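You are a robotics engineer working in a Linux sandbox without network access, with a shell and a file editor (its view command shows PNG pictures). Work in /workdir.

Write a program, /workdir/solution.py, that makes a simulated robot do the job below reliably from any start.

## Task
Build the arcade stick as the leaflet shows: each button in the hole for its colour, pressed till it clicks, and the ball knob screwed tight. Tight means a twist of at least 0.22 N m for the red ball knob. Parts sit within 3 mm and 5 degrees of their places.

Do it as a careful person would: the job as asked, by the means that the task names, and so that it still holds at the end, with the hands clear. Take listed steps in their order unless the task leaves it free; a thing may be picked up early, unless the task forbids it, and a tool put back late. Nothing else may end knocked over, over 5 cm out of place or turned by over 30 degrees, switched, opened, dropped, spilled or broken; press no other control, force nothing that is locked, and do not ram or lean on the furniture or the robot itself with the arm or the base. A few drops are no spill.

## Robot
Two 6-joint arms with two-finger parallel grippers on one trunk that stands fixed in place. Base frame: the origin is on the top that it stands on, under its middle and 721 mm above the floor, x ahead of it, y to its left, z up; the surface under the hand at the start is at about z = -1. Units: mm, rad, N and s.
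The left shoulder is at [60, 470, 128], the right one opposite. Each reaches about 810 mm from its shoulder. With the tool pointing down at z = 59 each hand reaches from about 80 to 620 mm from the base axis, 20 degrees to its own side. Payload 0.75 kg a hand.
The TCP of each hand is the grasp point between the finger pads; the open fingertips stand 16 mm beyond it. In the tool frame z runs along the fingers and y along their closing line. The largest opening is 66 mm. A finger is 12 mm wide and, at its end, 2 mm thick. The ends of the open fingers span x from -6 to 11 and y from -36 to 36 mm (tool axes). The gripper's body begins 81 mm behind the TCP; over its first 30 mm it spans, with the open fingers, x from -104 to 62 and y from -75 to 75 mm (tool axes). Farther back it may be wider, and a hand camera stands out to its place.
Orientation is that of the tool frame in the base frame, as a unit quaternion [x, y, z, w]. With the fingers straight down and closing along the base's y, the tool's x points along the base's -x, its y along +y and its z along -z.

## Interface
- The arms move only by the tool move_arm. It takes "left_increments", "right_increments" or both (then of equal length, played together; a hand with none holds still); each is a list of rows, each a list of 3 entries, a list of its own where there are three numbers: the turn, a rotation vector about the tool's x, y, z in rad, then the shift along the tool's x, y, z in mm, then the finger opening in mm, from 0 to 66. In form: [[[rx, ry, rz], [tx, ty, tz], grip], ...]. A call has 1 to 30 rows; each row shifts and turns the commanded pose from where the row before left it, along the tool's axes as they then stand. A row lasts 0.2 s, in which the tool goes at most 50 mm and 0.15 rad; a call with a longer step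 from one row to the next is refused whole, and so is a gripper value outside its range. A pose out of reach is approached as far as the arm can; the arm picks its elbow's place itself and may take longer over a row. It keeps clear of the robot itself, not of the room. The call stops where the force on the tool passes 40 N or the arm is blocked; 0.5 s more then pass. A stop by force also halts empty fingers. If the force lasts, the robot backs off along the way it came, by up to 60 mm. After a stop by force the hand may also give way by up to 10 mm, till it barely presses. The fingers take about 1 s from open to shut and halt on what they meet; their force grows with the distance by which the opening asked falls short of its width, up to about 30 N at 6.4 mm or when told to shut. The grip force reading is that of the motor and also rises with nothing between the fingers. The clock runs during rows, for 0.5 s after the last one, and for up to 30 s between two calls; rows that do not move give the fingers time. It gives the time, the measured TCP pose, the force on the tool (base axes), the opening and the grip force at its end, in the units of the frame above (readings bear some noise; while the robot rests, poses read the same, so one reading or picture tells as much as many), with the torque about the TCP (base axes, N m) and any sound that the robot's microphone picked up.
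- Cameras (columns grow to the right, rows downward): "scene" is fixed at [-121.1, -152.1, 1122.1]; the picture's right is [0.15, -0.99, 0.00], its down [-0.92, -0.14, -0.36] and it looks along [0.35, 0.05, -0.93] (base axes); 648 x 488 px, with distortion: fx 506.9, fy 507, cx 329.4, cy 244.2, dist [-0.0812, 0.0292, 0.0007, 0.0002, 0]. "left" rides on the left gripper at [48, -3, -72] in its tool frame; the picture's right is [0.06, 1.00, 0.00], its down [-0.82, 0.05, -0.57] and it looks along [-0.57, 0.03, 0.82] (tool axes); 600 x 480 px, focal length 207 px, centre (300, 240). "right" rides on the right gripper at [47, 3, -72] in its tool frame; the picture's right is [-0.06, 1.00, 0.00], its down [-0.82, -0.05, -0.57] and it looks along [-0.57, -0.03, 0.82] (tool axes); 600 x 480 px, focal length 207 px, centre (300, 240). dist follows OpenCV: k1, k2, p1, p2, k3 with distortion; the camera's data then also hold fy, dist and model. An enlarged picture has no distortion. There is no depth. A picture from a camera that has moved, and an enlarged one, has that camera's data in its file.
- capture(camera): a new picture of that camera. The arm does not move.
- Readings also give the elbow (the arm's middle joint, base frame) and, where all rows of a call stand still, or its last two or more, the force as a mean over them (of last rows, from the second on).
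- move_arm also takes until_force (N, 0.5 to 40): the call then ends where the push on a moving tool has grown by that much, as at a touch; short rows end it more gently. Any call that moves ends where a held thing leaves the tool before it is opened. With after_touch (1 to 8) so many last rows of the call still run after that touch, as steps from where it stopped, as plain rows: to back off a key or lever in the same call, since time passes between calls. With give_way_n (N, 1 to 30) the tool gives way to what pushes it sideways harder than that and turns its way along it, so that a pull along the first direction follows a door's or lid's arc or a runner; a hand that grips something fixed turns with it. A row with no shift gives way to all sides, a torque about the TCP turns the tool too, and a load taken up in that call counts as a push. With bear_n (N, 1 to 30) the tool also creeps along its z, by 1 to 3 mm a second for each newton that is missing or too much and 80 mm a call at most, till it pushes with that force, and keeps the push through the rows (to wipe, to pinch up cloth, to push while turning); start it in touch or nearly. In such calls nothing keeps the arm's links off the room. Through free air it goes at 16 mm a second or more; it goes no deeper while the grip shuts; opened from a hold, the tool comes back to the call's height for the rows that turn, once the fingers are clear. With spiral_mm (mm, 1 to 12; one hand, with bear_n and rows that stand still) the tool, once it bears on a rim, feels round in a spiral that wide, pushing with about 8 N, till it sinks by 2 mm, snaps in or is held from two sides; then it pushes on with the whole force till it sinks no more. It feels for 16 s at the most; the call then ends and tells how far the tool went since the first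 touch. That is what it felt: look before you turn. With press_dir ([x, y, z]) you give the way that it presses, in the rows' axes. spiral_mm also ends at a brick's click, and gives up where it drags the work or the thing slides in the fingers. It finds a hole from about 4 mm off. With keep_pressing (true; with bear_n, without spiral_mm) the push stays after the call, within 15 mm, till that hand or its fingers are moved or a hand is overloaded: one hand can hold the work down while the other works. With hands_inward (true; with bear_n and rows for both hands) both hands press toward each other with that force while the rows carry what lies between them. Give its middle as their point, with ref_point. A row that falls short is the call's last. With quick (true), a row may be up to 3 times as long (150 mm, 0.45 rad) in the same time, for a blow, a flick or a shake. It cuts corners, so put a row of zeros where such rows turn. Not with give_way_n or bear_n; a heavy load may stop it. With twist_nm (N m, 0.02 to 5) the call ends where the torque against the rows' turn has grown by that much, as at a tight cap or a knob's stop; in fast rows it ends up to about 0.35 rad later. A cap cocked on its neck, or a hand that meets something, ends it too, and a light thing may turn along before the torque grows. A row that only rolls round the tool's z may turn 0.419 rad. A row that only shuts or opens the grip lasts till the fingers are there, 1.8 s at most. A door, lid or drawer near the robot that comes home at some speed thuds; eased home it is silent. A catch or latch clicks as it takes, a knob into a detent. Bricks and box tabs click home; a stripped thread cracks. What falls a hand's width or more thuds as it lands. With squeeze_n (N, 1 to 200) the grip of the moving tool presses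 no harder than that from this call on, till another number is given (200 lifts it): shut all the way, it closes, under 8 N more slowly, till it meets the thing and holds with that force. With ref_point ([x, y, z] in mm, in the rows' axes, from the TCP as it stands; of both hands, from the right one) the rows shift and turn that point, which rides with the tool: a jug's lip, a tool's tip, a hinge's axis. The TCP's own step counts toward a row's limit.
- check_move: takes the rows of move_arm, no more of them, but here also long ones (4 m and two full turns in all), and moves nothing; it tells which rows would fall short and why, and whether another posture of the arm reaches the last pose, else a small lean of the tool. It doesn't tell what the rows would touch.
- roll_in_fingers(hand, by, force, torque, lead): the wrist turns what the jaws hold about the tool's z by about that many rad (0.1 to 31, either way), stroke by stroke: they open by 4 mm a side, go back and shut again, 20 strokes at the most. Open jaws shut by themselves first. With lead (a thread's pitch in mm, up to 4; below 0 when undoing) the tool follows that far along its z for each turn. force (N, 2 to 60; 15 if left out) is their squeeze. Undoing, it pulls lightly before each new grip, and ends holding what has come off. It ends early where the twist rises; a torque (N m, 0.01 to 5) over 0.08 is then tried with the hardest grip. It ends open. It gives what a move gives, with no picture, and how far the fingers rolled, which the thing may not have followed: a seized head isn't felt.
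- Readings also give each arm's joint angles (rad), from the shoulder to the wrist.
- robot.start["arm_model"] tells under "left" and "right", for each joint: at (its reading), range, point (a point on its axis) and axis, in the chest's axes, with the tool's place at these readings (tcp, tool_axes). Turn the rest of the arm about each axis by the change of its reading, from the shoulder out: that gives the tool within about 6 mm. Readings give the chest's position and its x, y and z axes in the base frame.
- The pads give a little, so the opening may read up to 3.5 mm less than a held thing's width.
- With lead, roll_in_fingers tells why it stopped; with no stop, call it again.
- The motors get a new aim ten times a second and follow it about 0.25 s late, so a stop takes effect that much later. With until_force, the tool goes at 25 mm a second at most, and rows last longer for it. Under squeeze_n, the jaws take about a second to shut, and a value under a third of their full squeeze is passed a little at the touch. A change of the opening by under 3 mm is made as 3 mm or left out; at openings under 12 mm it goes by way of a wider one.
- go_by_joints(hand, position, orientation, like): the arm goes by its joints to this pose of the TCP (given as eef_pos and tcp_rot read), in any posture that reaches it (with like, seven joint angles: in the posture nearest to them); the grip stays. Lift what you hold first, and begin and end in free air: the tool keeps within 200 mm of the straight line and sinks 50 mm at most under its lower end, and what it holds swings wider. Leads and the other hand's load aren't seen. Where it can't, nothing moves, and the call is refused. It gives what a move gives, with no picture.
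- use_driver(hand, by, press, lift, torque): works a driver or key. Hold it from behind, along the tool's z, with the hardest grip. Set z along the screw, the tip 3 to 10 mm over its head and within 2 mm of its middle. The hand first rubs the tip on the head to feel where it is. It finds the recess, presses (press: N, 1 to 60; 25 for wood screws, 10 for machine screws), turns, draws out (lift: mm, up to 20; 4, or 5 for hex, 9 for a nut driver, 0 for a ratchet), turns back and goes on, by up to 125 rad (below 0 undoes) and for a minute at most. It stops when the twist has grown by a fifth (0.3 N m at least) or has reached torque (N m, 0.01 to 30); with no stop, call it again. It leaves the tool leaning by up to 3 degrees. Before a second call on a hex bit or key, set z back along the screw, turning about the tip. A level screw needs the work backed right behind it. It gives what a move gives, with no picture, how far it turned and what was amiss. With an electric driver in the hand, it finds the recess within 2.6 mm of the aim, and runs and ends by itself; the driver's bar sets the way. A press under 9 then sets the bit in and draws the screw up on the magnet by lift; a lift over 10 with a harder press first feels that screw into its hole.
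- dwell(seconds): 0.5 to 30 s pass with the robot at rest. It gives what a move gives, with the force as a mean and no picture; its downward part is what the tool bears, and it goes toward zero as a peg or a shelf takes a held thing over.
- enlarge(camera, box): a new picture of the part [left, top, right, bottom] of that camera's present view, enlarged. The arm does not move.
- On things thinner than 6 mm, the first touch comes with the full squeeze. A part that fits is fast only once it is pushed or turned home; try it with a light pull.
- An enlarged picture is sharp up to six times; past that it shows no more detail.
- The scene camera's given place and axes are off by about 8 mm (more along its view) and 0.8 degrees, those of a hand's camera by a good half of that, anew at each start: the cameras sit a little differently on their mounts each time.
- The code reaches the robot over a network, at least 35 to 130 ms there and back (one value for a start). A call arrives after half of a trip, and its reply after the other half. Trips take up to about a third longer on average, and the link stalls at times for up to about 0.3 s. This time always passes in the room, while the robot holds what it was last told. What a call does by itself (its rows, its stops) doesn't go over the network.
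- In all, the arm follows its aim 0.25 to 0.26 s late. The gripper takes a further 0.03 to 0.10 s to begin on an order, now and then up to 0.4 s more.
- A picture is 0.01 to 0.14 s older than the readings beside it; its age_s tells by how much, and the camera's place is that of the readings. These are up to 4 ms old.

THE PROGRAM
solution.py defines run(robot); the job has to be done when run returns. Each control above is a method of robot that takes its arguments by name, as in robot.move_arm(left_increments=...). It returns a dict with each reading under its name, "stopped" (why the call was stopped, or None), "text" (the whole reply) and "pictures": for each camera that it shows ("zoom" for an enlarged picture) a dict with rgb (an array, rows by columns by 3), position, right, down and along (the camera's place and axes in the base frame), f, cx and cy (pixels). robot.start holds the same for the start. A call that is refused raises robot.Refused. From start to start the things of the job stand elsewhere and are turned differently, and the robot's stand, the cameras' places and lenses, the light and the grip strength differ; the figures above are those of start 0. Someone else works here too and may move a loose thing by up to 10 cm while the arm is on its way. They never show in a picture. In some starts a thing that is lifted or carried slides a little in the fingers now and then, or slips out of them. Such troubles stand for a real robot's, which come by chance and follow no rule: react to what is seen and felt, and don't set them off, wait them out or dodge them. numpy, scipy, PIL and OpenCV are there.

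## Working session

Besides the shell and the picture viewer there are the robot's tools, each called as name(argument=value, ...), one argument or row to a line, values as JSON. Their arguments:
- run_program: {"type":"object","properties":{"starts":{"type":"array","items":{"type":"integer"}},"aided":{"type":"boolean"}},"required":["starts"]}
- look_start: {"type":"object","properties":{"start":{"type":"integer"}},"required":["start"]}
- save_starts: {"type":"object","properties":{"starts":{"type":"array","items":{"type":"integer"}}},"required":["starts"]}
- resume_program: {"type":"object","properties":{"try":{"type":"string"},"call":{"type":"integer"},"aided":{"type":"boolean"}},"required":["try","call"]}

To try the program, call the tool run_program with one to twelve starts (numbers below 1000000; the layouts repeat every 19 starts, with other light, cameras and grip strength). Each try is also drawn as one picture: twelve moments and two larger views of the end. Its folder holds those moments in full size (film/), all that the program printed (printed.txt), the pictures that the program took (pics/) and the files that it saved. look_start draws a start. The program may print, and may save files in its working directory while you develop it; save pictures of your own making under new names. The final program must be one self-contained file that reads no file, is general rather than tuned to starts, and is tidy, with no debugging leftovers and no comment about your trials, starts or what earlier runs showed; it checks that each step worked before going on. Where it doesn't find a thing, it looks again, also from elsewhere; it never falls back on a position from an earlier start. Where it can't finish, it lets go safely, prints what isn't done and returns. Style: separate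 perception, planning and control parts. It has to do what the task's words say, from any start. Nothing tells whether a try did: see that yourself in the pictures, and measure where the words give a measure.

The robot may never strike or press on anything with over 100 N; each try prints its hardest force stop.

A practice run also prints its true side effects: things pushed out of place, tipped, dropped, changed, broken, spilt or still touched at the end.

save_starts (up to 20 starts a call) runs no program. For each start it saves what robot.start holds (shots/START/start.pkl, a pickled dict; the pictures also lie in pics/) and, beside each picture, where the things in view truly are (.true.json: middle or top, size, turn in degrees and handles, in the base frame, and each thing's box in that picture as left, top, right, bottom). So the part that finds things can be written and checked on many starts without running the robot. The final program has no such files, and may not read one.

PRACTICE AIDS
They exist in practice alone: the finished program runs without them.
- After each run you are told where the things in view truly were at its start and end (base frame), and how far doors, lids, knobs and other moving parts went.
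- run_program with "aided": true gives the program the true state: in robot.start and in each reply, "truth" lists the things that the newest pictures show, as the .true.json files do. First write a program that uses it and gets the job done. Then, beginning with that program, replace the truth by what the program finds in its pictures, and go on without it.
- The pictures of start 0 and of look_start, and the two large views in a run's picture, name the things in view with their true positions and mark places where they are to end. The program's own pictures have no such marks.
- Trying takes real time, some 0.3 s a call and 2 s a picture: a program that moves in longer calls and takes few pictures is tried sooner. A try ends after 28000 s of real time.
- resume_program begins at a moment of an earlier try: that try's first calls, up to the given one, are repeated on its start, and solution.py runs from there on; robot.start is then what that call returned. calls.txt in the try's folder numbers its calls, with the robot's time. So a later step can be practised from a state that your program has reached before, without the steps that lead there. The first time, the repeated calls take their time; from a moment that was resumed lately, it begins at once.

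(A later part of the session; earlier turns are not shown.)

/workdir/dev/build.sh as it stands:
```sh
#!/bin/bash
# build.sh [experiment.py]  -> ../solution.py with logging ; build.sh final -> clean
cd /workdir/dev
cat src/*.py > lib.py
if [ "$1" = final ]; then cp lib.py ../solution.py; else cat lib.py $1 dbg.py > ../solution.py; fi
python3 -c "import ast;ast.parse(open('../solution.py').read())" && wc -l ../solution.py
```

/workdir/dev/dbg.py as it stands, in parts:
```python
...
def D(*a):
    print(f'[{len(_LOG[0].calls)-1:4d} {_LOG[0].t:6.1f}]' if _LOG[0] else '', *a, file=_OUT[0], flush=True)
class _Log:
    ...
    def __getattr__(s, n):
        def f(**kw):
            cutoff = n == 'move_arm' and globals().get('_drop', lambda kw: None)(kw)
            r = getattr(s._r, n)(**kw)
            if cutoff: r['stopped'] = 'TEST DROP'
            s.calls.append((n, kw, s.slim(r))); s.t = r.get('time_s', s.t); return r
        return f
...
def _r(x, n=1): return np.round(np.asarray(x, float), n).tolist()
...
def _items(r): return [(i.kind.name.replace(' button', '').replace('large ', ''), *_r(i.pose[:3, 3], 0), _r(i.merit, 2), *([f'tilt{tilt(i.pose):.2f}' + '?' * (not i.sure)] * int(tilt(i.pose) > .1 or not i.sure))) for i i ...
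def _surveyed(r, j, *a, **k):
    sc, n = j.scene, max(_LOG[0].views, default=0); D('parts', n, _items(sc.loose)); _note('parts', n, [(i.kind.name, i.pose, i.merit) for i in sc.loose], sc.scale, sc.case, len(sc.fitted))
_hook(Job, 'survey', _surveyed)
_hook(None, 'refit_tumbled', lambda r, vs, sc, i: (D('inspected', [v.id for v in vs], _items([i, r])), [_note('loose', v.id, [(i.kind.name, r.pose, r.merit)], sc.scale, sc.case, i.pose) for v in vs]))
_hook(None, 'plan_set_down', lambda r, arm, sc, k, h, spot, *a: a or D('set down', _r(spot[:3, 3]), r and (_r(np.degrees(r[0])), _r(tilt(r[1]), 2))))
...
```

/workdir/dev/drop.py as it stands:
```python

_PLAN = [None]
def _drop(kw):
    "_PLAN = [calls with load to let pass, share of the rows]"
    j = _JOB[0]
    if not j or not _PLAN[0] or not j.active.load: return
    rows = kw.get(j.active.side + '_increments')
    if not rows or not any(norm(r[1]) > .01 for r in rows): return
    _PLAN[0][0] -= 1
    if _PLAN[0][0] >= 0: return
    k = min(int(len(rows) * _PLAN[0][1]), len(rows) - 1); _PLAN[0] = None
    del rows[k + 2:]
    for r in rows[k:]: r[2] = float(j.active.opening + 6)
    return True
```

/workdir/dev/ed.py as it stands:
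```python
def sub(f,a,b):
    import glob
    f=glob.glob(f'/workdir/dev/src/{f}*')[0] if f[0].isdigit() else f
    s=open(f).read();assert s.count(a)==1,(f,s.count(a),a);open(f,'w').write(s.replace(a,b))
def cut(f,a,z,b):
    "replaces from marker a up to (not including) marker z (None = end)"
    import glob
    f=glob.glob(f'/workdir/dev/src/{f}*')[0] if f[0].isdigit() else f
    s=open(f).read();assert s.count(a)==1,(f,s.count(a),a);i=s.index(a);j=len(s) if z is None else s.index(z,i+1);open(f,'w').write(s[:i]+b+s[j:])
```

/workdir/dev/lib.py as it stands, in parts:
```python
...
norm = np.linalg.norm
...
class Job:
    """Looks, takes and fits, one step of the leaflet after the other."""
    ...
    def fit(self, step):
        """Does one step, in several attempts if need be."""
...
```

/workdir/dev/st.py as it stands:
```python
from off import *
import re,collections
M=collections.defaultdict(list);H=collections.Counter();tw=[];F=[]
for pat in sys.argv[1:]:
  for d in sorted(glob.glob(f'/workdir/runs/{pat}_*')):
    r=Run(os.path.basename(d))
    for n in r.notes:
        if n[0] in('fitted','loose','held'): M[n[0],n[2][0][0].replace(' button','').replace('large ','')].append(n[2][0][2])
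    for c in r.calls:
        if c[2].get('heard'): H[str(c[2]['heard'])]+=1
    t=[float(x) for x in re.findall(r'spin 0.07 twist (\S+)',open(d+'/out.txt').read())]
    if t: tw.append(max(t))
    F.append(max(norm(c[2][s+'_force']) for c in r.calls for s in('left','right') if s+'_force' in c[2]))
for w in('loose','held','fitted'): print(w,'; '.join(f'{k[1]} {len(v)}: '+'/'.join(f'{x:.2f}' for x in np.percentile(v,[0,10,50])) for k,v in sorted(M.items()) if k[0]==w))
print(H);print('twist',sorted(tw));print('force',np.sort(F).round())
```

run_program(
  starts=[0,1,5,8,13,15,16,17,23,27,32,35],
  aided=true,
)

```text
start 0: the program ran to its end; ended at 874 s after 735 calls; force stops 0; side effects: none; picture: runs/029_start0/film.png
truly, at the start (base frame, mm): arcade stick case middle [302.0, 5.0, 43.0], turned -71.0 degrees; wrist rest middle [321.0, 312.0, 14.0], turned -79.0 degrees; dust washer middle [260.0, 252.0, 15.0], turned -79.0 degrees; shaft sleeve middle [250.0, 304.0, 21.0], turned -79.0 degrees; small white button middle [172.0, 260.0, 22.0], turned -79.0 degrees; small black button middle [154.0, 350.0, 22.0], turned -79.0 degrees; small black button middle [180.0, 216.0, 22.0], turned -79.0 degrees; small white button middle [163.0, 305.0, 22.0], turned -79.0 degrees; large red button middle [344.0, -356.0, 22.0], turned -79.0 degrees; large yellow button middle [250.0, -251.0, 22.0], turned -79.0 degrees; large blue button middle [404.0, -283.0, 22.0], turned -79.0 degrees; large green button middle [273.0, -370.0, 22.0], turned -79.0 degrees; large blue button middle [321.0, -237.0, 22.0], turned -79.0 degrees; large green button middle [392.0, -223.0, 22.0], turned -79.0 degrees; large red button middle [261.0, -310.0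, 22.0], turned -79.0 degrees; large yellow button middle [333.0, -296.0, 22.0], turned -79.0 degrees
truly, at the end (base frame, mm): arcade stick case middle [302.0, 5.0, 43.0], turned -71.0 degrees; wrist rest middle [248.0, -58.0, 52.0], turned -71.0 degrees; dust washer middle [274.0, 88.0, 46.0], turned -73.0 degrees; shaft sleeve middle [274.0, 87.0, 62.0], turned -77.0 degrees; small white button middle [365.0, 39.0, 41.0], turned -93.0 degrees; small black button middle [389.0, -33.0, 41.0], turned -47.0 degrees; small black button middle [377.0, 3.0, 41.0], turned -90.0 degrees; small white button middle [402.0, -69.0, 41.0], turned -64.0 degrees; large red button middle [306.0, -59.0, 41.0], turned -1.0 degrees; large yellow button middle [333.0, -8.0, 41.0], turned -50.0 degrees; large blue button middle [270.0, 12.0, 41.0], turned -130.0 degrees; large green button middle [293.0, -22.0, 41.0], turned 7.0 degrees; large blue button middle [346.0, -46.0, 41.0], turned -44.0 degrees; large green button middle [353.0, -86.0, 41.0], turned -43.0 degrees; large red button middle [309.0, 26.0, 41.0], turned -113.0 degrees; large yellow button middle [314.0, -99.0, 41.0], turned -85.0 degrees
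small white button: it is not where it was seen
The arcade stick is built.
calls 736 sim 873.9 real 1185 cpu 43

start 1: the program ran to its end; ended at 905 s after 761 calls; force stops 0; side effects: none; picture: runs/029_start1/film.png
truly, at the start (base frame, mm): arcade stick case middle [258.0, -9.0, 39.0], turned -100.0 degrees; wrist rest middle [308.0, 283.0, 11.0], turned -80.0 degrees; dust washer middle [247.0, 225.0, 12.0], turned -80.0 degrees; shaft sleeve middle [238.0, 276.0, 17.0], turned -80.0 degrees; small white button middle [160.0, 234.0, 19.0], turned -80.0 degrees; small black button middle [144.0, 323.0, 19.0], turned -80.0 degrees; small black button middle [168.0, 190.0, 19.0], turned -80.0 degrees; small white button middle [152.0, 279.0, 19.0], turned -80.0 degrees; large red button middle [309.0, -379.0, 19.0], turned -83.0 degrees; large yellow button middle [223.0, -266.0, 19.0], turned -83.0 degrees; large blue button middle [373.0, -309.0, 19.0], turned -83.0 degrees; large green button middle [238.0, -388.0, 19.0], turned -83.0 degrees; large blue button middle [294.0, -257.0, 19.0], turned -83.0 degrees; large green button middle [366.0, -248.0, 19.0], turned -83.0 degrees; large red button middle [230.0, -327.0, 19.0], turned -83.0 degrees; large yellow button middle [302.0, -318.0, 19.0], turned -83.0 degrees
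truly, at the end (base frame, mm): arcade stick case middle [257.0, -8.0, 39.0], turned -100.0 degrees; wrist rest middle [180.0, -37.0, 48.0], turned -100.0 degrees; dust washer middle [273.0, 77.0, 42.0], turned -98.0 degrees; shaft sleeve middle [273.0, 77.0, 58.0], turned -65.0 degrees; small white button middle [328.0, -9.0, 38.0], turned -84.0 degrees; small black button middle [315.0, -83.0, 38.0], turned -124.0 degrees; small black button middle [321.0, -46.0, 38.0], turned -73.0 degrees; small white button middle [308.0, -120.0, 38.0], turned -119.0 degrees; large red button middle [230.0, -66.0, 38.0], turned -34.0 degrees; large yellow button middle [278.0, -35.0, 38.0], turned -83.0 degrees; large blue button middle [233.0, 13.0, 38.0], turned 2.0 degrees; large green button middle [237.0, -27.0, 38.0], turned 2.0 degrees; large blue button middle [271.0, -74.0, 38.0], turned -71.0 degrees; large green button middle [258.0, -111.0, 38.0], turned -78.0 degrees; large red button middle [273.0, 6.0, 38.0], turned -76.0 degrees; large yellow button middle [217.0, -104.0, 38.0], turned -117.0 degrees
The arcade stick is built.
calls 762 sim 904.9 real 1222 cpu 37

start 5: the program ran to its end; ended at 956 s after 774 calls; force stops 0; side effects: none; picture: runs/029_start5/film.png
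truly, at the start (base frame, mm): arcade stick case middle [309.0, -46.0, 39.0], turned -62.0 degrees; wrist rest middle [343.0, 284.0, 9.0], turned -82.0 degrees; dust washer middle [275.0, 224.0, 10.0], turned -82.0 degrees; shaft sleeve middle [268.0, 280.0, 16.0], turned -82.0 degrees; small white button middle [181.0, 239.0, 17.0], turned -82.0 degrees; small black button middle [169.0, 335.0, 17.0], turned -82.0 degrees; small black button middle [188.0, 191.0, 17.0], turned -82.0 degrees; small white button middle [175.0, 287.0, 17.0], turned -82.0 degrees; large red button middle [394.0, -395.0, 17.0], turned -76.0 degrees; large yellow button middle [291.0, -295.0, 17.0], turned -76.0 degrees; large blue button middle [452.0, -318.0, 17.0], turned -76.0 degrees; large green button middle [321.0, -414.0, 17.0], turned -76.0 degrees; large blue button middle [364.0, -277.0, 17.0], turned -76.0 degrees; large green button middle [437.0, -258.0, 17.0], turned -76.0 degrees; large red button middle [306.0, -354.0, 17.0], turned -76.0 degrees; large yellow button middle [379.0, -336.0, 17.0], turned -76.0 degrees
truly, at the end (base frame, mm): arcade stick case middle [309.0, -46.0, 39.0], turned -62.0 degrees; wrist rest middle [262.0, -122.0, 49.0], turned -62.0 degrees; dust washer middle [266.0, 37.0, 43.0], turned -70.0 degrees; shaft sleeve middle [266.0, 37.0, 60.0], turned -79.0 degrees; small white button middle [370.0, -1.0, 38.0], turned -48.0 degrees; small black button middle [407.0, -72.0, 38.0], turned -57.0 degrees; small black button middle [388.0, -36.0, 38.0], turned -79.0 degrees; small white button middle [426.0, -108.0, 38.0], turned -47.0 degrees; large red button middle [324.0, -113.0, 38.0], turned -156.0 degrees; large yellow button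 middle [343.0, -55.0, 38.0], turned -139.0 degrees; large blue button middle [274.0, -44.0, 38.0], turned -115.0 degrees; large green button middle [304.0, -76.0, 38.0], turned -151.0 degrees; large blue button middle [363.0, -93.0, 38.0], turned -175.0 degrees; large green button middle [377.0, -133.0, 38.0], turned -179.0 degrees; large red button middle [313.0, -23.0, 38.0], turned -103.0 degrees; large yellow button middle [338.0, -154.0, 38.0], turned -71.0 degrees
The arcade stick is built.
calls 775 sim 956.1 real 1267 cpu 40

start 8: the program ran to its end; ended at 996 s after 810 calls; force stops 0; side effects: none; picture: runs/029_start8/film.png
truly, at the start (base frame, mm): arcade stick case middle [330.0, -7.0, 35.0], turned -78.0 degrees; wrist rest middle [381.0, 260.0, 6.0], turned -86.0 degrees; dust washer middle [315.0, 208.0, 7.0], turned -86.0 degrees; shaft sleeve middle [311.0, 260.0, 13.0], turned -86.0 degrees; small white button middle [229.0, 226.0, 14.0], turned -86.0 degrees; small black button middle [222.0, 316.0, 14.0], turned -86.0 degrees; small black button middle [232.0, 182.0, 14.0], turned -86.0 degrees; small white button middle [226.0, 271.0, 14.0], turned -86.0 degrees; large red button middle [383.0, -403.0, 15.0], turned -79.0 degrees; large yellow button middle [292.0, -295.0, 15.0], turned -79.0 degrees; large blue button middle [440.0, -330.0, 15.0], turned -79.0 degrees; large green button middle [315.0, -415.0, 15.0], turned -79.0 degrees; large blue button middle [361.0, -283.0, 15.0], turned -79.0 degrees; large green button middle [429.0, -270.0, 15.0], turned -79.0 degrees; large red button middle [304.0, -355.0, 15.0], turned -79.0 degrees; large yellow button middle [372.0, -343.0, 15.0], turned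 -79.0 degrees
truly, at the end (base frame, mm): arcade stick case middle [329.0, -7.0, 35.0], turned -78.0 degrees; wrist rest middle [268.0, -63.0, 44.0], turned -78.0 degrees; dust washer middle [311.0, 78.0, 38.0], turned -90.0 degrees; shaft sleeve middle [311.0, 78.0, 54.0], turned -79.0 degrees; small white button middle [394.0, 19.0, 33.0], turned -5.0 degrees; small black button middle [410.0, -54.0, 33.0], turned -38.0 degrees; small black button middle [402.0, -18.0, 33.0], turned -74.0 degrees; small white button middle [418.0, -91.0, 33.0], turned -86.0 degrees; large red button middle [326.0, -71.0, 33.0], turned 2.0 degrees; large yellow button middle [358.0, -23.0, 33.0], turned -40.0 degrees; large blue button middle [298.0, 4.0, 33.0], turned -155.0 degrees; large green button middle [317.0, -32.0, 33.0], turned -175.0 degrees; large blue button middle [366.0, -62.0, 33.0], turned -45.0 degrees; large green button middle [369.0, -102.0, 33.0], turned -47.0 degrees; large red button middle [338.0, 13.0, 33.0], turned -45.0 degrees; large yellow button middle [328.0, -110.0, 33.0], turned -91.0 degrees
The arcade stick is built.
calls 811 sim 995.7 real 1338 cpu 39

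start 13: the program ran to its end; ended at 896 s after 744 calls; force stops 0; side effects: none; picture: runs/029_start13/film.png
truly, at the start (base frame, mm): arcade stick case middle [287.0, -3.0, 35.0], turned -87.0 degrees; wrist rest middle [354.0, 302.0, 7.0], turned -90.0 degrees; dust washer middle [284.0, 255.0, 8.0], turned -90.0 degrees; shaft sleeve middle [284.0, 306.0, 14.0], turned -90.0 degrees; small white button middle [200.0, 278.0, 15.0], turned -90.0 degrees; small black button middle [200.0, 367.0, 15.0], turned -90.0 degrees; small black button middle [201.0, 233.0, 15.0], turned -90.0 degrees; small white button middle [200.0, 323.0, 15.0], turned -90.0 degrees; large red button middle [329.0, -350.0, 15.0], turned -86.0 degrees; large yellow button middle [241.0, -243.0, 15.0], turned -86.0 degrees; large blue button middle [404.0, -287.0, 15.0], turned -86.0 degrees; large green button middle [250.0, -356.0, 15.0], turned -86.0 degrees; large blue button middle [320.0, -237.0, 15.0], turned -86.0 degrees; large green button middle [399.0, -231.0, 15.0], turned -86.0 degrees; large red button middle [246.0, -299.0, 15.0], turned -86.0 degrees; large yellow button middle [325.0, -293.0, 15.0], turned -86.0 degrees
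truly, at the end (base frame, mm): arcade stick case middle [287.0, -3.0, 35.0], turned -87.0 degrees; wrist rest middle [219.0, -49.0, 44.0], turned -87.0 degrees; dust washer middle [282.0, 83.0, 39.0], turned -104.0 degrees; shaft sleeve middle [282.0, 83.0, 54.0], turned -82.0 degrees; small white button middle [355.0, 12.0, 34.0], turned -80.0 degrees; small black button middle [359.0, -62.0, 34.0], turned -73.0 degrees; small black button middle [357.0, -25.0, 34.0], turned -59.0 degrees; small white button middle [361.0, -100.0, 34.0], turned -117.0 degrees; large red button middle [274.0, -65.0, 34.0], turned -95.0 degrees; large yellow button middle [312.0, -24.0, 34.0], turned -78.0 degrees; large blue button middle [258.0, 12.0, 34.0], turned -125.0 degrees; large green button middle [272.0, -26.0, 34.0], turned -2.0 degrees; large blue button middle [315.0, -63.0, 34.0], turned -70.0 degrees; large green button middle [311.0, -102.0, 34.0], turned -66.0 degrees; large red button middle [299.0, 14.0, 34.0], turned -66.0 degrees; large yellow button middle [270.0, -105.0, 34.0], turned -110.0 degrees
small black button: it is not where it was seen
The arcade stick is built.
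calls 745 sim 895.9 real 1227 cpu 45

start 15: the program ran to its end; ended at 839 s after 705 calls; force stops 0; side effects: none; picture: runs/029_start15/film.png
truly, at the start (base frame, mm): arcade stick case middle [257.0, -11.0, 37.0], turned -92.0 degrees; wrist rest middle [347.0, 291.0, 8.0], turned -83.0 degrees; dust washer middle [284.0, 236.0, 9.0], turned -83.0 degrees; shaft sleeve middle [277.0, 287.0, 15.0], turned -83.0 degrees; small white button middle [198.0, 249.0, 16.0], turned -83.0 degrees; small black button middle [187.0, 337.0, 16.0], turned -83.0 degrees; small black button middle [204.0, 205.0, 16.0], turned -83.0 degrees; small white button middle [192.0, 293.0, 16.0], turned -83.0 degrees; large red button middle [314.0, -380.0, 17.0], turned -83.0 degrees; large yellow button middle [227.0, -268.0, 17.0], turned -83.0 degrees; large blue button middle [380.0, -311.0, 17.0], turned -83.0 degrees; large green button middle [241.0, -389.0, 17.0], turned -83.0 degrees; large blue button middle [300.0, -260.0, 17.0], turned -83.0 degrees; large green button middle [373.0, -251.0, 17.0], turned -83.0 degrees; large red button middle [234.0, -329.0, 17.0], turned -83.0 degrees; large yellow button middle [307.0, -320.0, 17.0], turned -83.0 degrees
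truly, at the end (base frame, mm): arcade stick case middle [257.0, -11.0, 37.0], turned -92.0 degrees; wrist rest middle [185.0, -50.0, 45.0], turned -92.0 degrees; dust washer middle [260.0, 74.0, 40.0], turned -101.0 degrees; shaft sleeve middle [260.0, 74.0, 56.0], turned -87.0 degrees; small white button middle [326.0, -3.0, 35.0], turned -79.0 degrees; small black button middle [323.0, -77.0, 35.0], turned -55.0 degrees; small black button middle [324.0, -40.0, 35.0], turned -54.0 degrees; small white button middle [322.0, -114.0, 35.0], turned -106.0 degrees; large red button middle [238.0, -72.0, 35.0], turned -25.0 degrees; large yellow button middle [280.0, -34.0, 35.0], turned -85.0 degrees; large blue button middle [230.0, 7.0, 35.0], turned -168.0 degrees; large green button middle [239.0, -33.0, 35.0], turned 12.0 degrees; large blue button middle [279.0, -73.0, 35.0], turned -62.0 degrees; large green button middle [272.0, -112.0, 35.0], turned -68.0 degrees; large red button middle [271.0, 5.0, 35.0], turned -65.0 degrees; large yellow button middle [231.0, -110.0, 35.0], turned -109.0 degrees
The arcade stick is built.
calls 706 sim 838.5 real 1139 cpu 38

start 16: the program ran to its end; ended at 946 s after 764 calls; force stops 0; side effects: none; picture: runs/029_start16/film.png
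truly, at the start (base frame, mm): arcade stick case middle [274.0, -11.0, 38.0], turned -64.0 degrees; wrist rest middle [289.0, 339.0, 10.0], turned -55.0 degrees; dust washer middle [259.0, 260.0, 11.0], turned -55.0 degrees; shaft sleeve middle [229.0, 302.0, 16.0], turned -55.0 degrees; small white button middle [175.0, 231.0, 18.0], turned -55.0 degrees; small black button middle [123.0, 305.0, 18.0], turned -55.0 degrees; small black button middle [201.0, 194.0, 18.0], turned -55.0 degrees; small white button middle [149.0, 268.0, 18.0], turned -55.0 degrees; large red button middle [360.0, -358.0, 19.0], turned -76.0 degrees; large yellow button middle [258.0, -258.0, 19.0], turned -76.0 degrees; large blue button middle [417.0, -281.0, 19.0], turned -76.0 degrees; large green button middle [288.0, -376.0, 19.0], turned -76.0 degrees; large blue button middle [330.0, -240.0, 19.0], turned -76.0 degrees; large green button middle [402.0, -222.0, 19.0], turned -76.0 degrees; large red button middle [273.0, -317.0, 19.0], turned -76.0 degrees; large yellow button middle [345.0, -299.0, 19.0], turned -76.0 degrees
truly, at the end (base frame, mm): arcade stick case middle [274.0, -11.0, 38.0], turned -64.0 degrees; wrist rest middle [229.0, -80.0, 47.0], turned -64.0 degrees; dust washer middle [236.0, 67.0, 42.0], turned -45.0 degrees; shaft sleeve middle [236.0, 67.0, 58.0], turned -44.0 degrees; small white button middle [332.0, 30.0, 37.0], turned -7.0 degrees; small black button middle [365.0, -37.0, 37.0], turned -75.0 degrees; small black button middle [348.0, -4.0, 37.0], turned -70.0 degrees; small white button middle [381.0, -71.0, 37.0], turned -67.0 degrees; large red button middle [286.0, -74.0, 37.0], turned -167.0 degrees; large yellow button middle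 [306.0, -20.0, 37.0], turned -39.0 degrees; large blue button middle [242.0, -8.0, 37.0], turned -137.0 degrees; large green button middle [269.0, -38.0, 37.0], turned -154.0 degrees; large blue button middle [324.0, -56.0, 37.0], turned -30.0 degrees; large green button middle [336.0, -94.0, 37.0], turned -36.0 degrees; large red button middle [279.0, 10.0, 37.0], turned -114.0 degrees; large yellow button middle [299.0, -112.0, 37.0], turned -70.0 degrees
The arcade stick is built.
calls 765 sim 946.4 real 1266 cpu 38

start 17: the program ran to its end; ended at 895 s after 739 calls; force stops 0; side effects: none; picture: runs/029_start17/film.png
truly, at the start (base frame, mm): arcade stick case middle [268.0, 23.0, 43.0], turned -72.0 degrees; wrist rest middle [306.0, 296.0, 15.0], turned -78.0 degrees; dust washer middle [248.0, 237.0, 15.0], turned -78.0 degrees; shaft sleeve middle [238.0, 286.0, 21.0], turned -78.0 degrees; small white button middle [162.0, 243.0, 22.0], turned -78.0 degrees; small black button middle [144.0, 330.0, 22.0], turned -78.0 degrees; small black button middle [171.0, 199.0, 22.0], turned -78.0 degrees; small white button middle [153.0, 286.0, 22.0], turned -78.0 degrees; large red button middle [340.0, -374.0, 22.0], turned -78.0 degrees; large yellow button middle [245.0, -265.0, 22.0], turned -78.0 degrees; large blue button middle [395.0, -297.0, 22.0], turned -78.0 degrees; large green button middle [272.0, -389.0, 22.0], turned -78.0 degrees; large blue button middle [313.0, -250.0, 22.0], turned -78.0 degrees; large green button middle [382.0, -235.0, 22.0], turned -78.0 degrees; large red button middle [258.0, -327.0, 22.0], turned -78.0 degrees; large yellow button middle [327.0, -312.0, 22.0], turned -78.0 degrees
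truly, at the end (base frame, mm): arcade stick case middle [268.0, 23.0, 43.0], turned -72.0 degrees; wrist rest middle [214.0, -38.0, 51.0], turned -72.0 degrees; dust washer middle [241.0, 104.0, 46.0], turned -70.0 degrees; shaft sleeve middle [242.0, 104.0, 62.0], turned -67.0 degrees; small white button middle [329.0, 55.0, 41.0], turned -49.0 degrees; small black button middle [352.0, -16.0, 41.0], turned -68.0 degrees; small black button middle [341.0, 19.0, 41.0], turned -38.0 degrees; small white button middle [363.0, -51.0, 41.0], turned -109.0 degrees; large red button middle [271.0, -40.0, 41.0], turned -82.0 degrees; large yellow button middle [297.0, 9.0, 41.0], turned -52.0 degrees; large blue button middle [236.0, 30.0, 41.0], turned -104.0 degrees; large green button middle [259.0, -3.0, 41.0], turned -151.0 degrees; large blue button middle [309.0, -28.0, 41.0], turned -37.0 degrees; large green button middle [316.0, -66.0, 41.0], turned -45.0 degrees; large red button middle [275.0, 43.0, 41.0], turned -39.0 degrees; large yellow button middle [277.0, -79.0, 41.0], turned -86.0 degrees
The arcade stick is built.
calls 740 sim 895.3 real 1244 cpu 38

start 23: the program ran to its end; ended at 1043 s after 839 calls; force stops 0; side effects: none; picture: runs/029_start23/film.png
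truly, at the start (base frame, mm): arcade stick case middle [342.0, -26.0, 40.0], turned -76.0 degrees; wrist rest middle [393.0, 309.0, 8.0], turned -82.0 degrees; dust washer middle [321.0, 247.0, 9.0], turned -82.0 degrees; shaft sleeve middle [314.0, 304.0, 15.0], turned -82.0 degrees; small white button middle [224.0, 261.0, 17.0], turned -82.0 degrees; small black button middle [211.0, 362.0, 17.0], turned -82.0 degrees; small black button middle [230.0, 211.0, 17.0], turned -82.0 degrees; small white button middle [217.0, 311.0, 17.0], turned -82.0 degrees; large red button middle [380.0, -391.0, 16.0], turned -81.0 degrees; large yellow button middle [291.0, -282.0, 16.0], turned -81.0 degrees; large blue button middle [441.0, -320.0, 16.0], turned -81.0 degrees; large green button middle [310.0, -402.0, 16.0], turned -81.0 degrees; large blue button middle [361.0, -271.0, 16.0], turned -81.0 degrees; large green button middle [431.0, -259.0, 16.0], turned -81.0 degrees; large red button middle [300.0, -342.0, 16.0], turned -81.0 degrees; large yellow button middle [370.0, -331.0, 16.0], turned -81.0 degrees
truly, at the end (base frame, mm): arcade stick case middle [342.0, -26.0, 40.0], turned -76.0 degrees; wrist rest middle [275.0, -90.0, 50.0], turned -76.0 degrees; dust washer middle [319.0, 68.0, 43.0], turned -31.0 degrees; shaft sleeve middle [319.0, 68.0, 61.0], turned -71.0 degrees; small white button middle [415.0, 4.0, 38.0], turned -104.0 degrees; small black button middle [434.0, -78.0, 38.0], turned -93.0 degrees; small black button middle [424.0, -37.0, 38.0], turned -18.0 degrees; small white button middle [444.0, -118.0, 38.0], turned -70.0 degrees; large red button middle [340.0, -98.0, 38.0], turned -3.0 degrees; large yellow button middle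 [374.0, -44.0, 38.0], turned -74.0 degrees; large blue button middle [307.0, -15.0, 38.0], turned -133.0 degrees; large green button middle [329.0, -55.0, 38.0], turned 1.0 degrees; large blue button middle [385.0, -87.0, 38.0], turned -98.0 degrees; large green button middle [389.0, -132.0, 38.0], turned 167.0 degrees; large red button middle [352.0, -4.0, 38.0], turned -119.0 degrees; large yellow button middle [344.0, -143.0, 38.0], turned -90.0 degrees
large yellow button: it is not where it was seen
The arcade stick is built.
calls 840 sim 1042.7 real 1387 cpu 42

start 27: the program ran to its end; ended at 1032 s after 837 calls; force stops 0; side effects: none; picture: runs/029_start27/film.png
truly, at the start (base frame, mm): arcade stick case middle [330.0, -7.0, 35.0], turned -78.0 degrees; wrist rest middle [381.0, 260.0, 6.0], turned -86.0 degrees; dust washer middle [315.0, 208.0, 7.0], turned -86.0 degrees; shaft sleeve middle [311.0, 260.0, 13.0], turned -86.0 degrees; small white button middle [229.0, 226.0, 14.0], turned -86.0 degrees; small black button middle [222.0, 316.0, 14.0], turned -86.0 degrees; small black button middle [232.0, 182.0, 14.0], turned -86.0 degrees; small white button middle [226.0, 271.0, 14.0], turned -86.0 degrees; large red button middle [383.0, -403.0, 15.0], turned -79.0 degrees; large yellow button middle [292.0, -295.0, 15.0], turned -79.0 degrees; large blue button middle [440.0, -330.0, 15.0], turned -79.0 degrees; large green button middle [315.0, -415.0, 15.0], turned -79.0 degrees; large blue button middle [361.0, -283.0, 15.0], turned -79.0 degrees; large green button middle [429.0, -270.0, 15.0], turned -79.0 degrees; large red button middle [304.0, -355.0, 15.0], turned -79.0 degrees; large yellow button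 middle [372.0, -343.0, 15.0], turned -79.0 degrees
truly, at the end (base frame, mm): arcade stick case middle [329.0, -7.0, 35.0], turned -78.0 degrees; wrist rest middle [268.0, -62.0, 44.0], turned -78.0 degrees; dust washer middle [311.0, 78.0, 38.0], turned -89.0 degrees; shaft sleeve middle [311.0, 78.0, 54.0], turned -80.0 degrees; small white button middle [395.0, 19.0, 33.0], turned -65.0 degrees; small black button middle [410.0, -54.0, 33.0], turned -70.0 degrees; small black button middle [402.0, -18.0, 33.0], turned -75.0 degrees; small white button middle [418.0, -91.0, 33.0], turned -120.0 degrees; large red button middle [326.0, -71.0, 33.0], turned -178.0 degrees; large yellow button middle [358.0, -24.0, 33.0], turned -41.0 degrees; large blue button middle [298.0, 4.0, 33.0], turned -154.0 degrees; large green button middle [317.0, -32.0, 33.0], turned -176.0 degrees; large blue button middle [366.0, -62.0, 33.0], turned -45.0 degrees; large green button middle [369.0, -102.0, 33.0], turned -47.0 degrees; large red button middle [339.0, 13.0, 33.0], turned -156.0 degrees; large yellow button middle [328.0, -110.0, 33.0], turned -91.0 degrees
small white button: it is not where it was seen
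The arcade stick is built.
calls 838 sim 1032.2 real 1382 cpu 44

start 32: the program ran to its end; ended at 967 s after 774 calls; force stops 0; side effects: none; picture: runs/029_start32/film.png
truly, at the start (base frame, mm): arcade stick case middle [287.0, -3.0, 35.0], turned -87.0 degrees; wrist rest middle [354.0, 302.0, 7.0], turned -90.0 degrees; dust washer middle [284.0, 255.0, 8.0], turned -90.0 degrees; shaft sleeve middle [284.0, 306.0, 14.0], turned -90.0 degrees; small white button middle [200.0, 278.0, 15.0], turned -90.0 degrees; small black button middle [200.0, 367.0, 15.0], turned -90.0 degrees; small black button middle [201.0, 233.0, 15.0], turned -90.0 degrees; small white button middle [200.0, 323.0, 15.0], turned -90.0 degrees; large red button middle [329.0, -350.0, 15.0], turned -86.0 degrees; large yellow button middle [241.0, -243.0, 15.0], turned -86.0 degrees; large blue button middle [404.0, -287.0, 15.0], turned -86.0 degrees; large green button middle [250.0, -356.0, 15.0], turned -86.0 degrees; large blue button middle [320.0, -237.0, 15.0], turned -86.0 degrees; large green button middle [399.0, -231.0, 15.0], turned -86.0 degrees; large red button middle [246.0, -299.0, 15.0], turned -86.0 degrees; large yellow button middle [325.0, -293.0, 15.0], turned -86.0 degrees
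truly, at the end (base frame, mm): arcade stick case middle [287.0, -3.0, 35.0], turned -87.0 degrees; wrist rest middle [218.0, -49.0, 44.0], turned -87.0 degrees; dust washer middle [282.0, 83.0, 39.0], turned -108.0 degrees; shaft sleeve middle [282.0, 82.0, 54.0], turned -11.0 degrees; small white button middle [355.0, 12.0, 34.0], turned -79.0 degrees; small black button middle [359.0, -62.0, 34.0], turned -134.0 degrees; small black button middle [357.0, -25.0, 34.0], turned -60.0 degrees; small white button middle [361.0, -99.0, 34.0], turned -118.0 degrees; large red button middle [274.0, -65.0, 34.0], turned -16.0 degrees; large yellow button middle [312.0, -24.0, 34.0], turned -78.0 degrees; large blue button middle [258.0, 12.0, 34.0], turned -105.0 degrees; large green button middle [272.0, -26.0, 34.0], turned -162.0 degrees; large blue button middle [315.0, -63.0, 34.0], turned -60.0 degrees; large green button middle [311.0, -102.0, 34.0], turned -67.0 degrees; large red button middle [299.0, 15.0, 34.0], turned -175.0 degrees; large yellow button middle [270.0, -105.0, 34.0], turned -111.0 degrees
The arcade stick is built.
calls 775 sim 966.6 real 1276 cpu 38

start 35: the program ran to its end; ended at 896 s after 745 calls; force stops 0; side effects: none; picture: runs/029_start35/film.png
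truly, at the start (base frame, mm): arcade stick case middle [274.0, -11.0, 38.0], turned -64.0 degrees; wrist rest middle [289.0, 339.0, 10.0], turned -55.0 degrees; dust washer middle [259.0, 260.0, 11.0], turned -55.0 degrees; shaft sleeve middle [229.0, 302.0, 16.0], turned -55.0 degrees; small white button middle [175.0, 231.0, 18.0], turned -55.0 degrees; small black button middle [123.0, 305.0, 18.0], turned -55.0 degrees; small black button middle [201.0, 194.0, 18.0], turned -55.0 degrees; small white button middle [149.0, 268.0, 18.0], turned -55.0 degrees; large red button middle [360.0, -358.0, 19.0], turned -76.0 degrees; large yellow button middle [258.0, -258.0, 19.0], turned -76.0 degrees; large blue button middle [417.0, -281.0, 19.0], turned -76.0 degrees; large green button middle [288.0, -376.0, 19.0], turned -76.0 degrees; large blue button middle [330.0, -240.0, 19.0], turned -76.0 degrees; large green button middle [402.0, -222.0, 19.0], turned -76.0 degrees; large red button middle [273.0, -317.0, 19.0], turned -76.0 degrees; large yellow button middle [345.0, -299.0, 19.0], turned -76.0 degrees
truly, at the end (base frame, mm): arcade stick case middle [274.0, -11.0, 38.0], turned -64.0 degrees; wrist rest middle [229.0, -80.0, 47.0], turned -64.0 degrees; dust washer middle [236.0, 67.0, 42.0], turned -36.0 degrees; shaft sleeve middle [236.0, 67.0, 58.0], turned -45.0 degrees; small white button middle [332.0, 30.0, 37.0], turned -46.0 degrees; small black button middle [365.0, -37.0, 37.0], turned -66.0 degrees; small black button middle [348.0, -4.0, 37.0], turned -70.0 degrees; small white button middle [381.0, -71.0, 37.0], turned -67.0 degrees; large red button middle [279.0, 10.0, 37.0], turned -31.0 degrees; large yellow button middle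 [306.0, -20.0, 37.0], turned -38.0 degrees; large blue button middle [242.0, -8.0, 37.0], turned -137.0 degrees; large green button middle [269.0, -38.0, 37.0], turned -163.0 degrees; large blue button middle [324.0, -56.0, 37.0], turned -29.0 degrees; large green button middle [336.0, -93.0, 37.0], turned -36.0 degrees; large red button middle [286.0, -74.0, 37.0], turned -162.0 degrees; large yellow button middle [299.0, -112.0, 37.0], turned -71.0 degrees
The arcade stick is built.
calls 746 sim 896.4 real 1204 cpu 39
```

```bash
cd /workdir/dev; python3 st.py 029; grep -c SETBACK ../runs/029*/out.txt
```

```text
loose ball knob 12: 1.00/1.00/1.00; blue 24: 0.80/0.88/0.97; dust washer 12: 0.89/0.90/0.94; green 24: 0.93/0.94/0.97; red 24: 0.93/0.96/0.99; shaft sleeve 12: 0.96/1.00/1.00; small black 36: 0.00/0.83/0.91; small white 38: 0.00/0.98/1.00; wrist rest 12: 0.83/0.88/0.94; yellow 25: 0.00/0.98/1.00
held ball knob 36: 0.83/0.86/0.93; blue 48: 0.89/0.96/1.00; dust washer 24: 0.96/0.98/1.00; green 48: 0.72/0.90/0.98; red 48: 0.81/0.93/0.98; shaft sleeve 24: 0.93/0.96/1.00; small black 71: 0.77/0.89/0.96; small white 73: 0.63/0.80/0.90; wrist rest 25: 0.78/0.85/0.93; yellow 48: 0.72/0.84/0.94
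fitted ball knob 133: 0.99/1.00/1.00; dust washer 12: 0.79/0.80/0.83; shaft sleeve 12: 1.00/1.00/1.00; wrist rest 12: 0.64/0.70/0.76
Counter({'snap': 144})
twist [0.42, 0.43, 0.43, 0.45, 0.45, 0.45, 0.46, 0.47, 0.49, 0.53, 0.55, 0.57]
force [19. 24. 24. 25. 25. 26. 26. 26. 29. 30. 30. 33.]
../runs/029_start0/out.txt:1
../runs/029_start1/out.txt:0
../runs/029_start13/out.txt:1
../runs/029_start15/out.txt:0
../runs/029_start16/out.txt:0
../runs/029_start17/out.txt:0
../runs/029_start23/out.txt:1
../runs/029_start27/out.txt:1
../runs/029_start32/out.txt:0
../runs/029_start35/out.txt:0
../runs/029_start5/out.txt:0
../runs/029_start8/out.txt:0
```

```bash
cd /workdir/dev && cp -r src src_029 && cp lib.py good_029.py && cat drop.py > e6.py && cat >> e6.py <<'EOF'
def _work(job):
    rng = np.random.default_rng(int(job.arms['left'].offsets[1] * 1e6) % 100000)
    for step in job.steps[len(job.done):]:
        ph = rng.choice([0, 1, 1, 1, 2, 3])
        _PLAN[0] = [[0, .9], [1, rng.uniform(.2, .8)], [1, 1], [3, .5]][ph] if rng.random() < (.45 if step.kind.role == 'button' else .8) else None
        job.fit(step)
        job.done.append(step)
Job.work = _work
_print = print
def print(*a, **k):
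    if k or not any(w in str(a[0]) for w in ('stopped on its way', 'met something')): _print(*a, **k)
EOF
python3 - <<'EOF'
from ed import *
sub('dbg.py',"if cutoff: r['stopped'] = 'TEST DROP'","if cutoff: r['stopped'] = 'TEST DROP'\n            if n == 'enlarge' and 'truth' in r: s.truth = r['truth']")
sub('dbg.py',"(D('inspected', [v.id for v in vs], _items([i, r]))","(D('inspected', [v.id for v in vs], _items([i, r]), _true(r))")
sub('dbg.py',"def _surveyed(","""def _true(i):
    t = min(vars(_LOG[0]).get('truth', []), key=lambda t: norm(np.array(t.get('centre', (9e3,) * 3)) - i.middle), default=None)
    return t and ('TRUE', t['name'], _r(np.array(t['centre']) - i.middle, 0), _r(np.radians(t.get('tilt', 0)), 2))
def _surveyed(""")
EOF
./build.sh e6.py
```

```text
2178 ../solution.py
```

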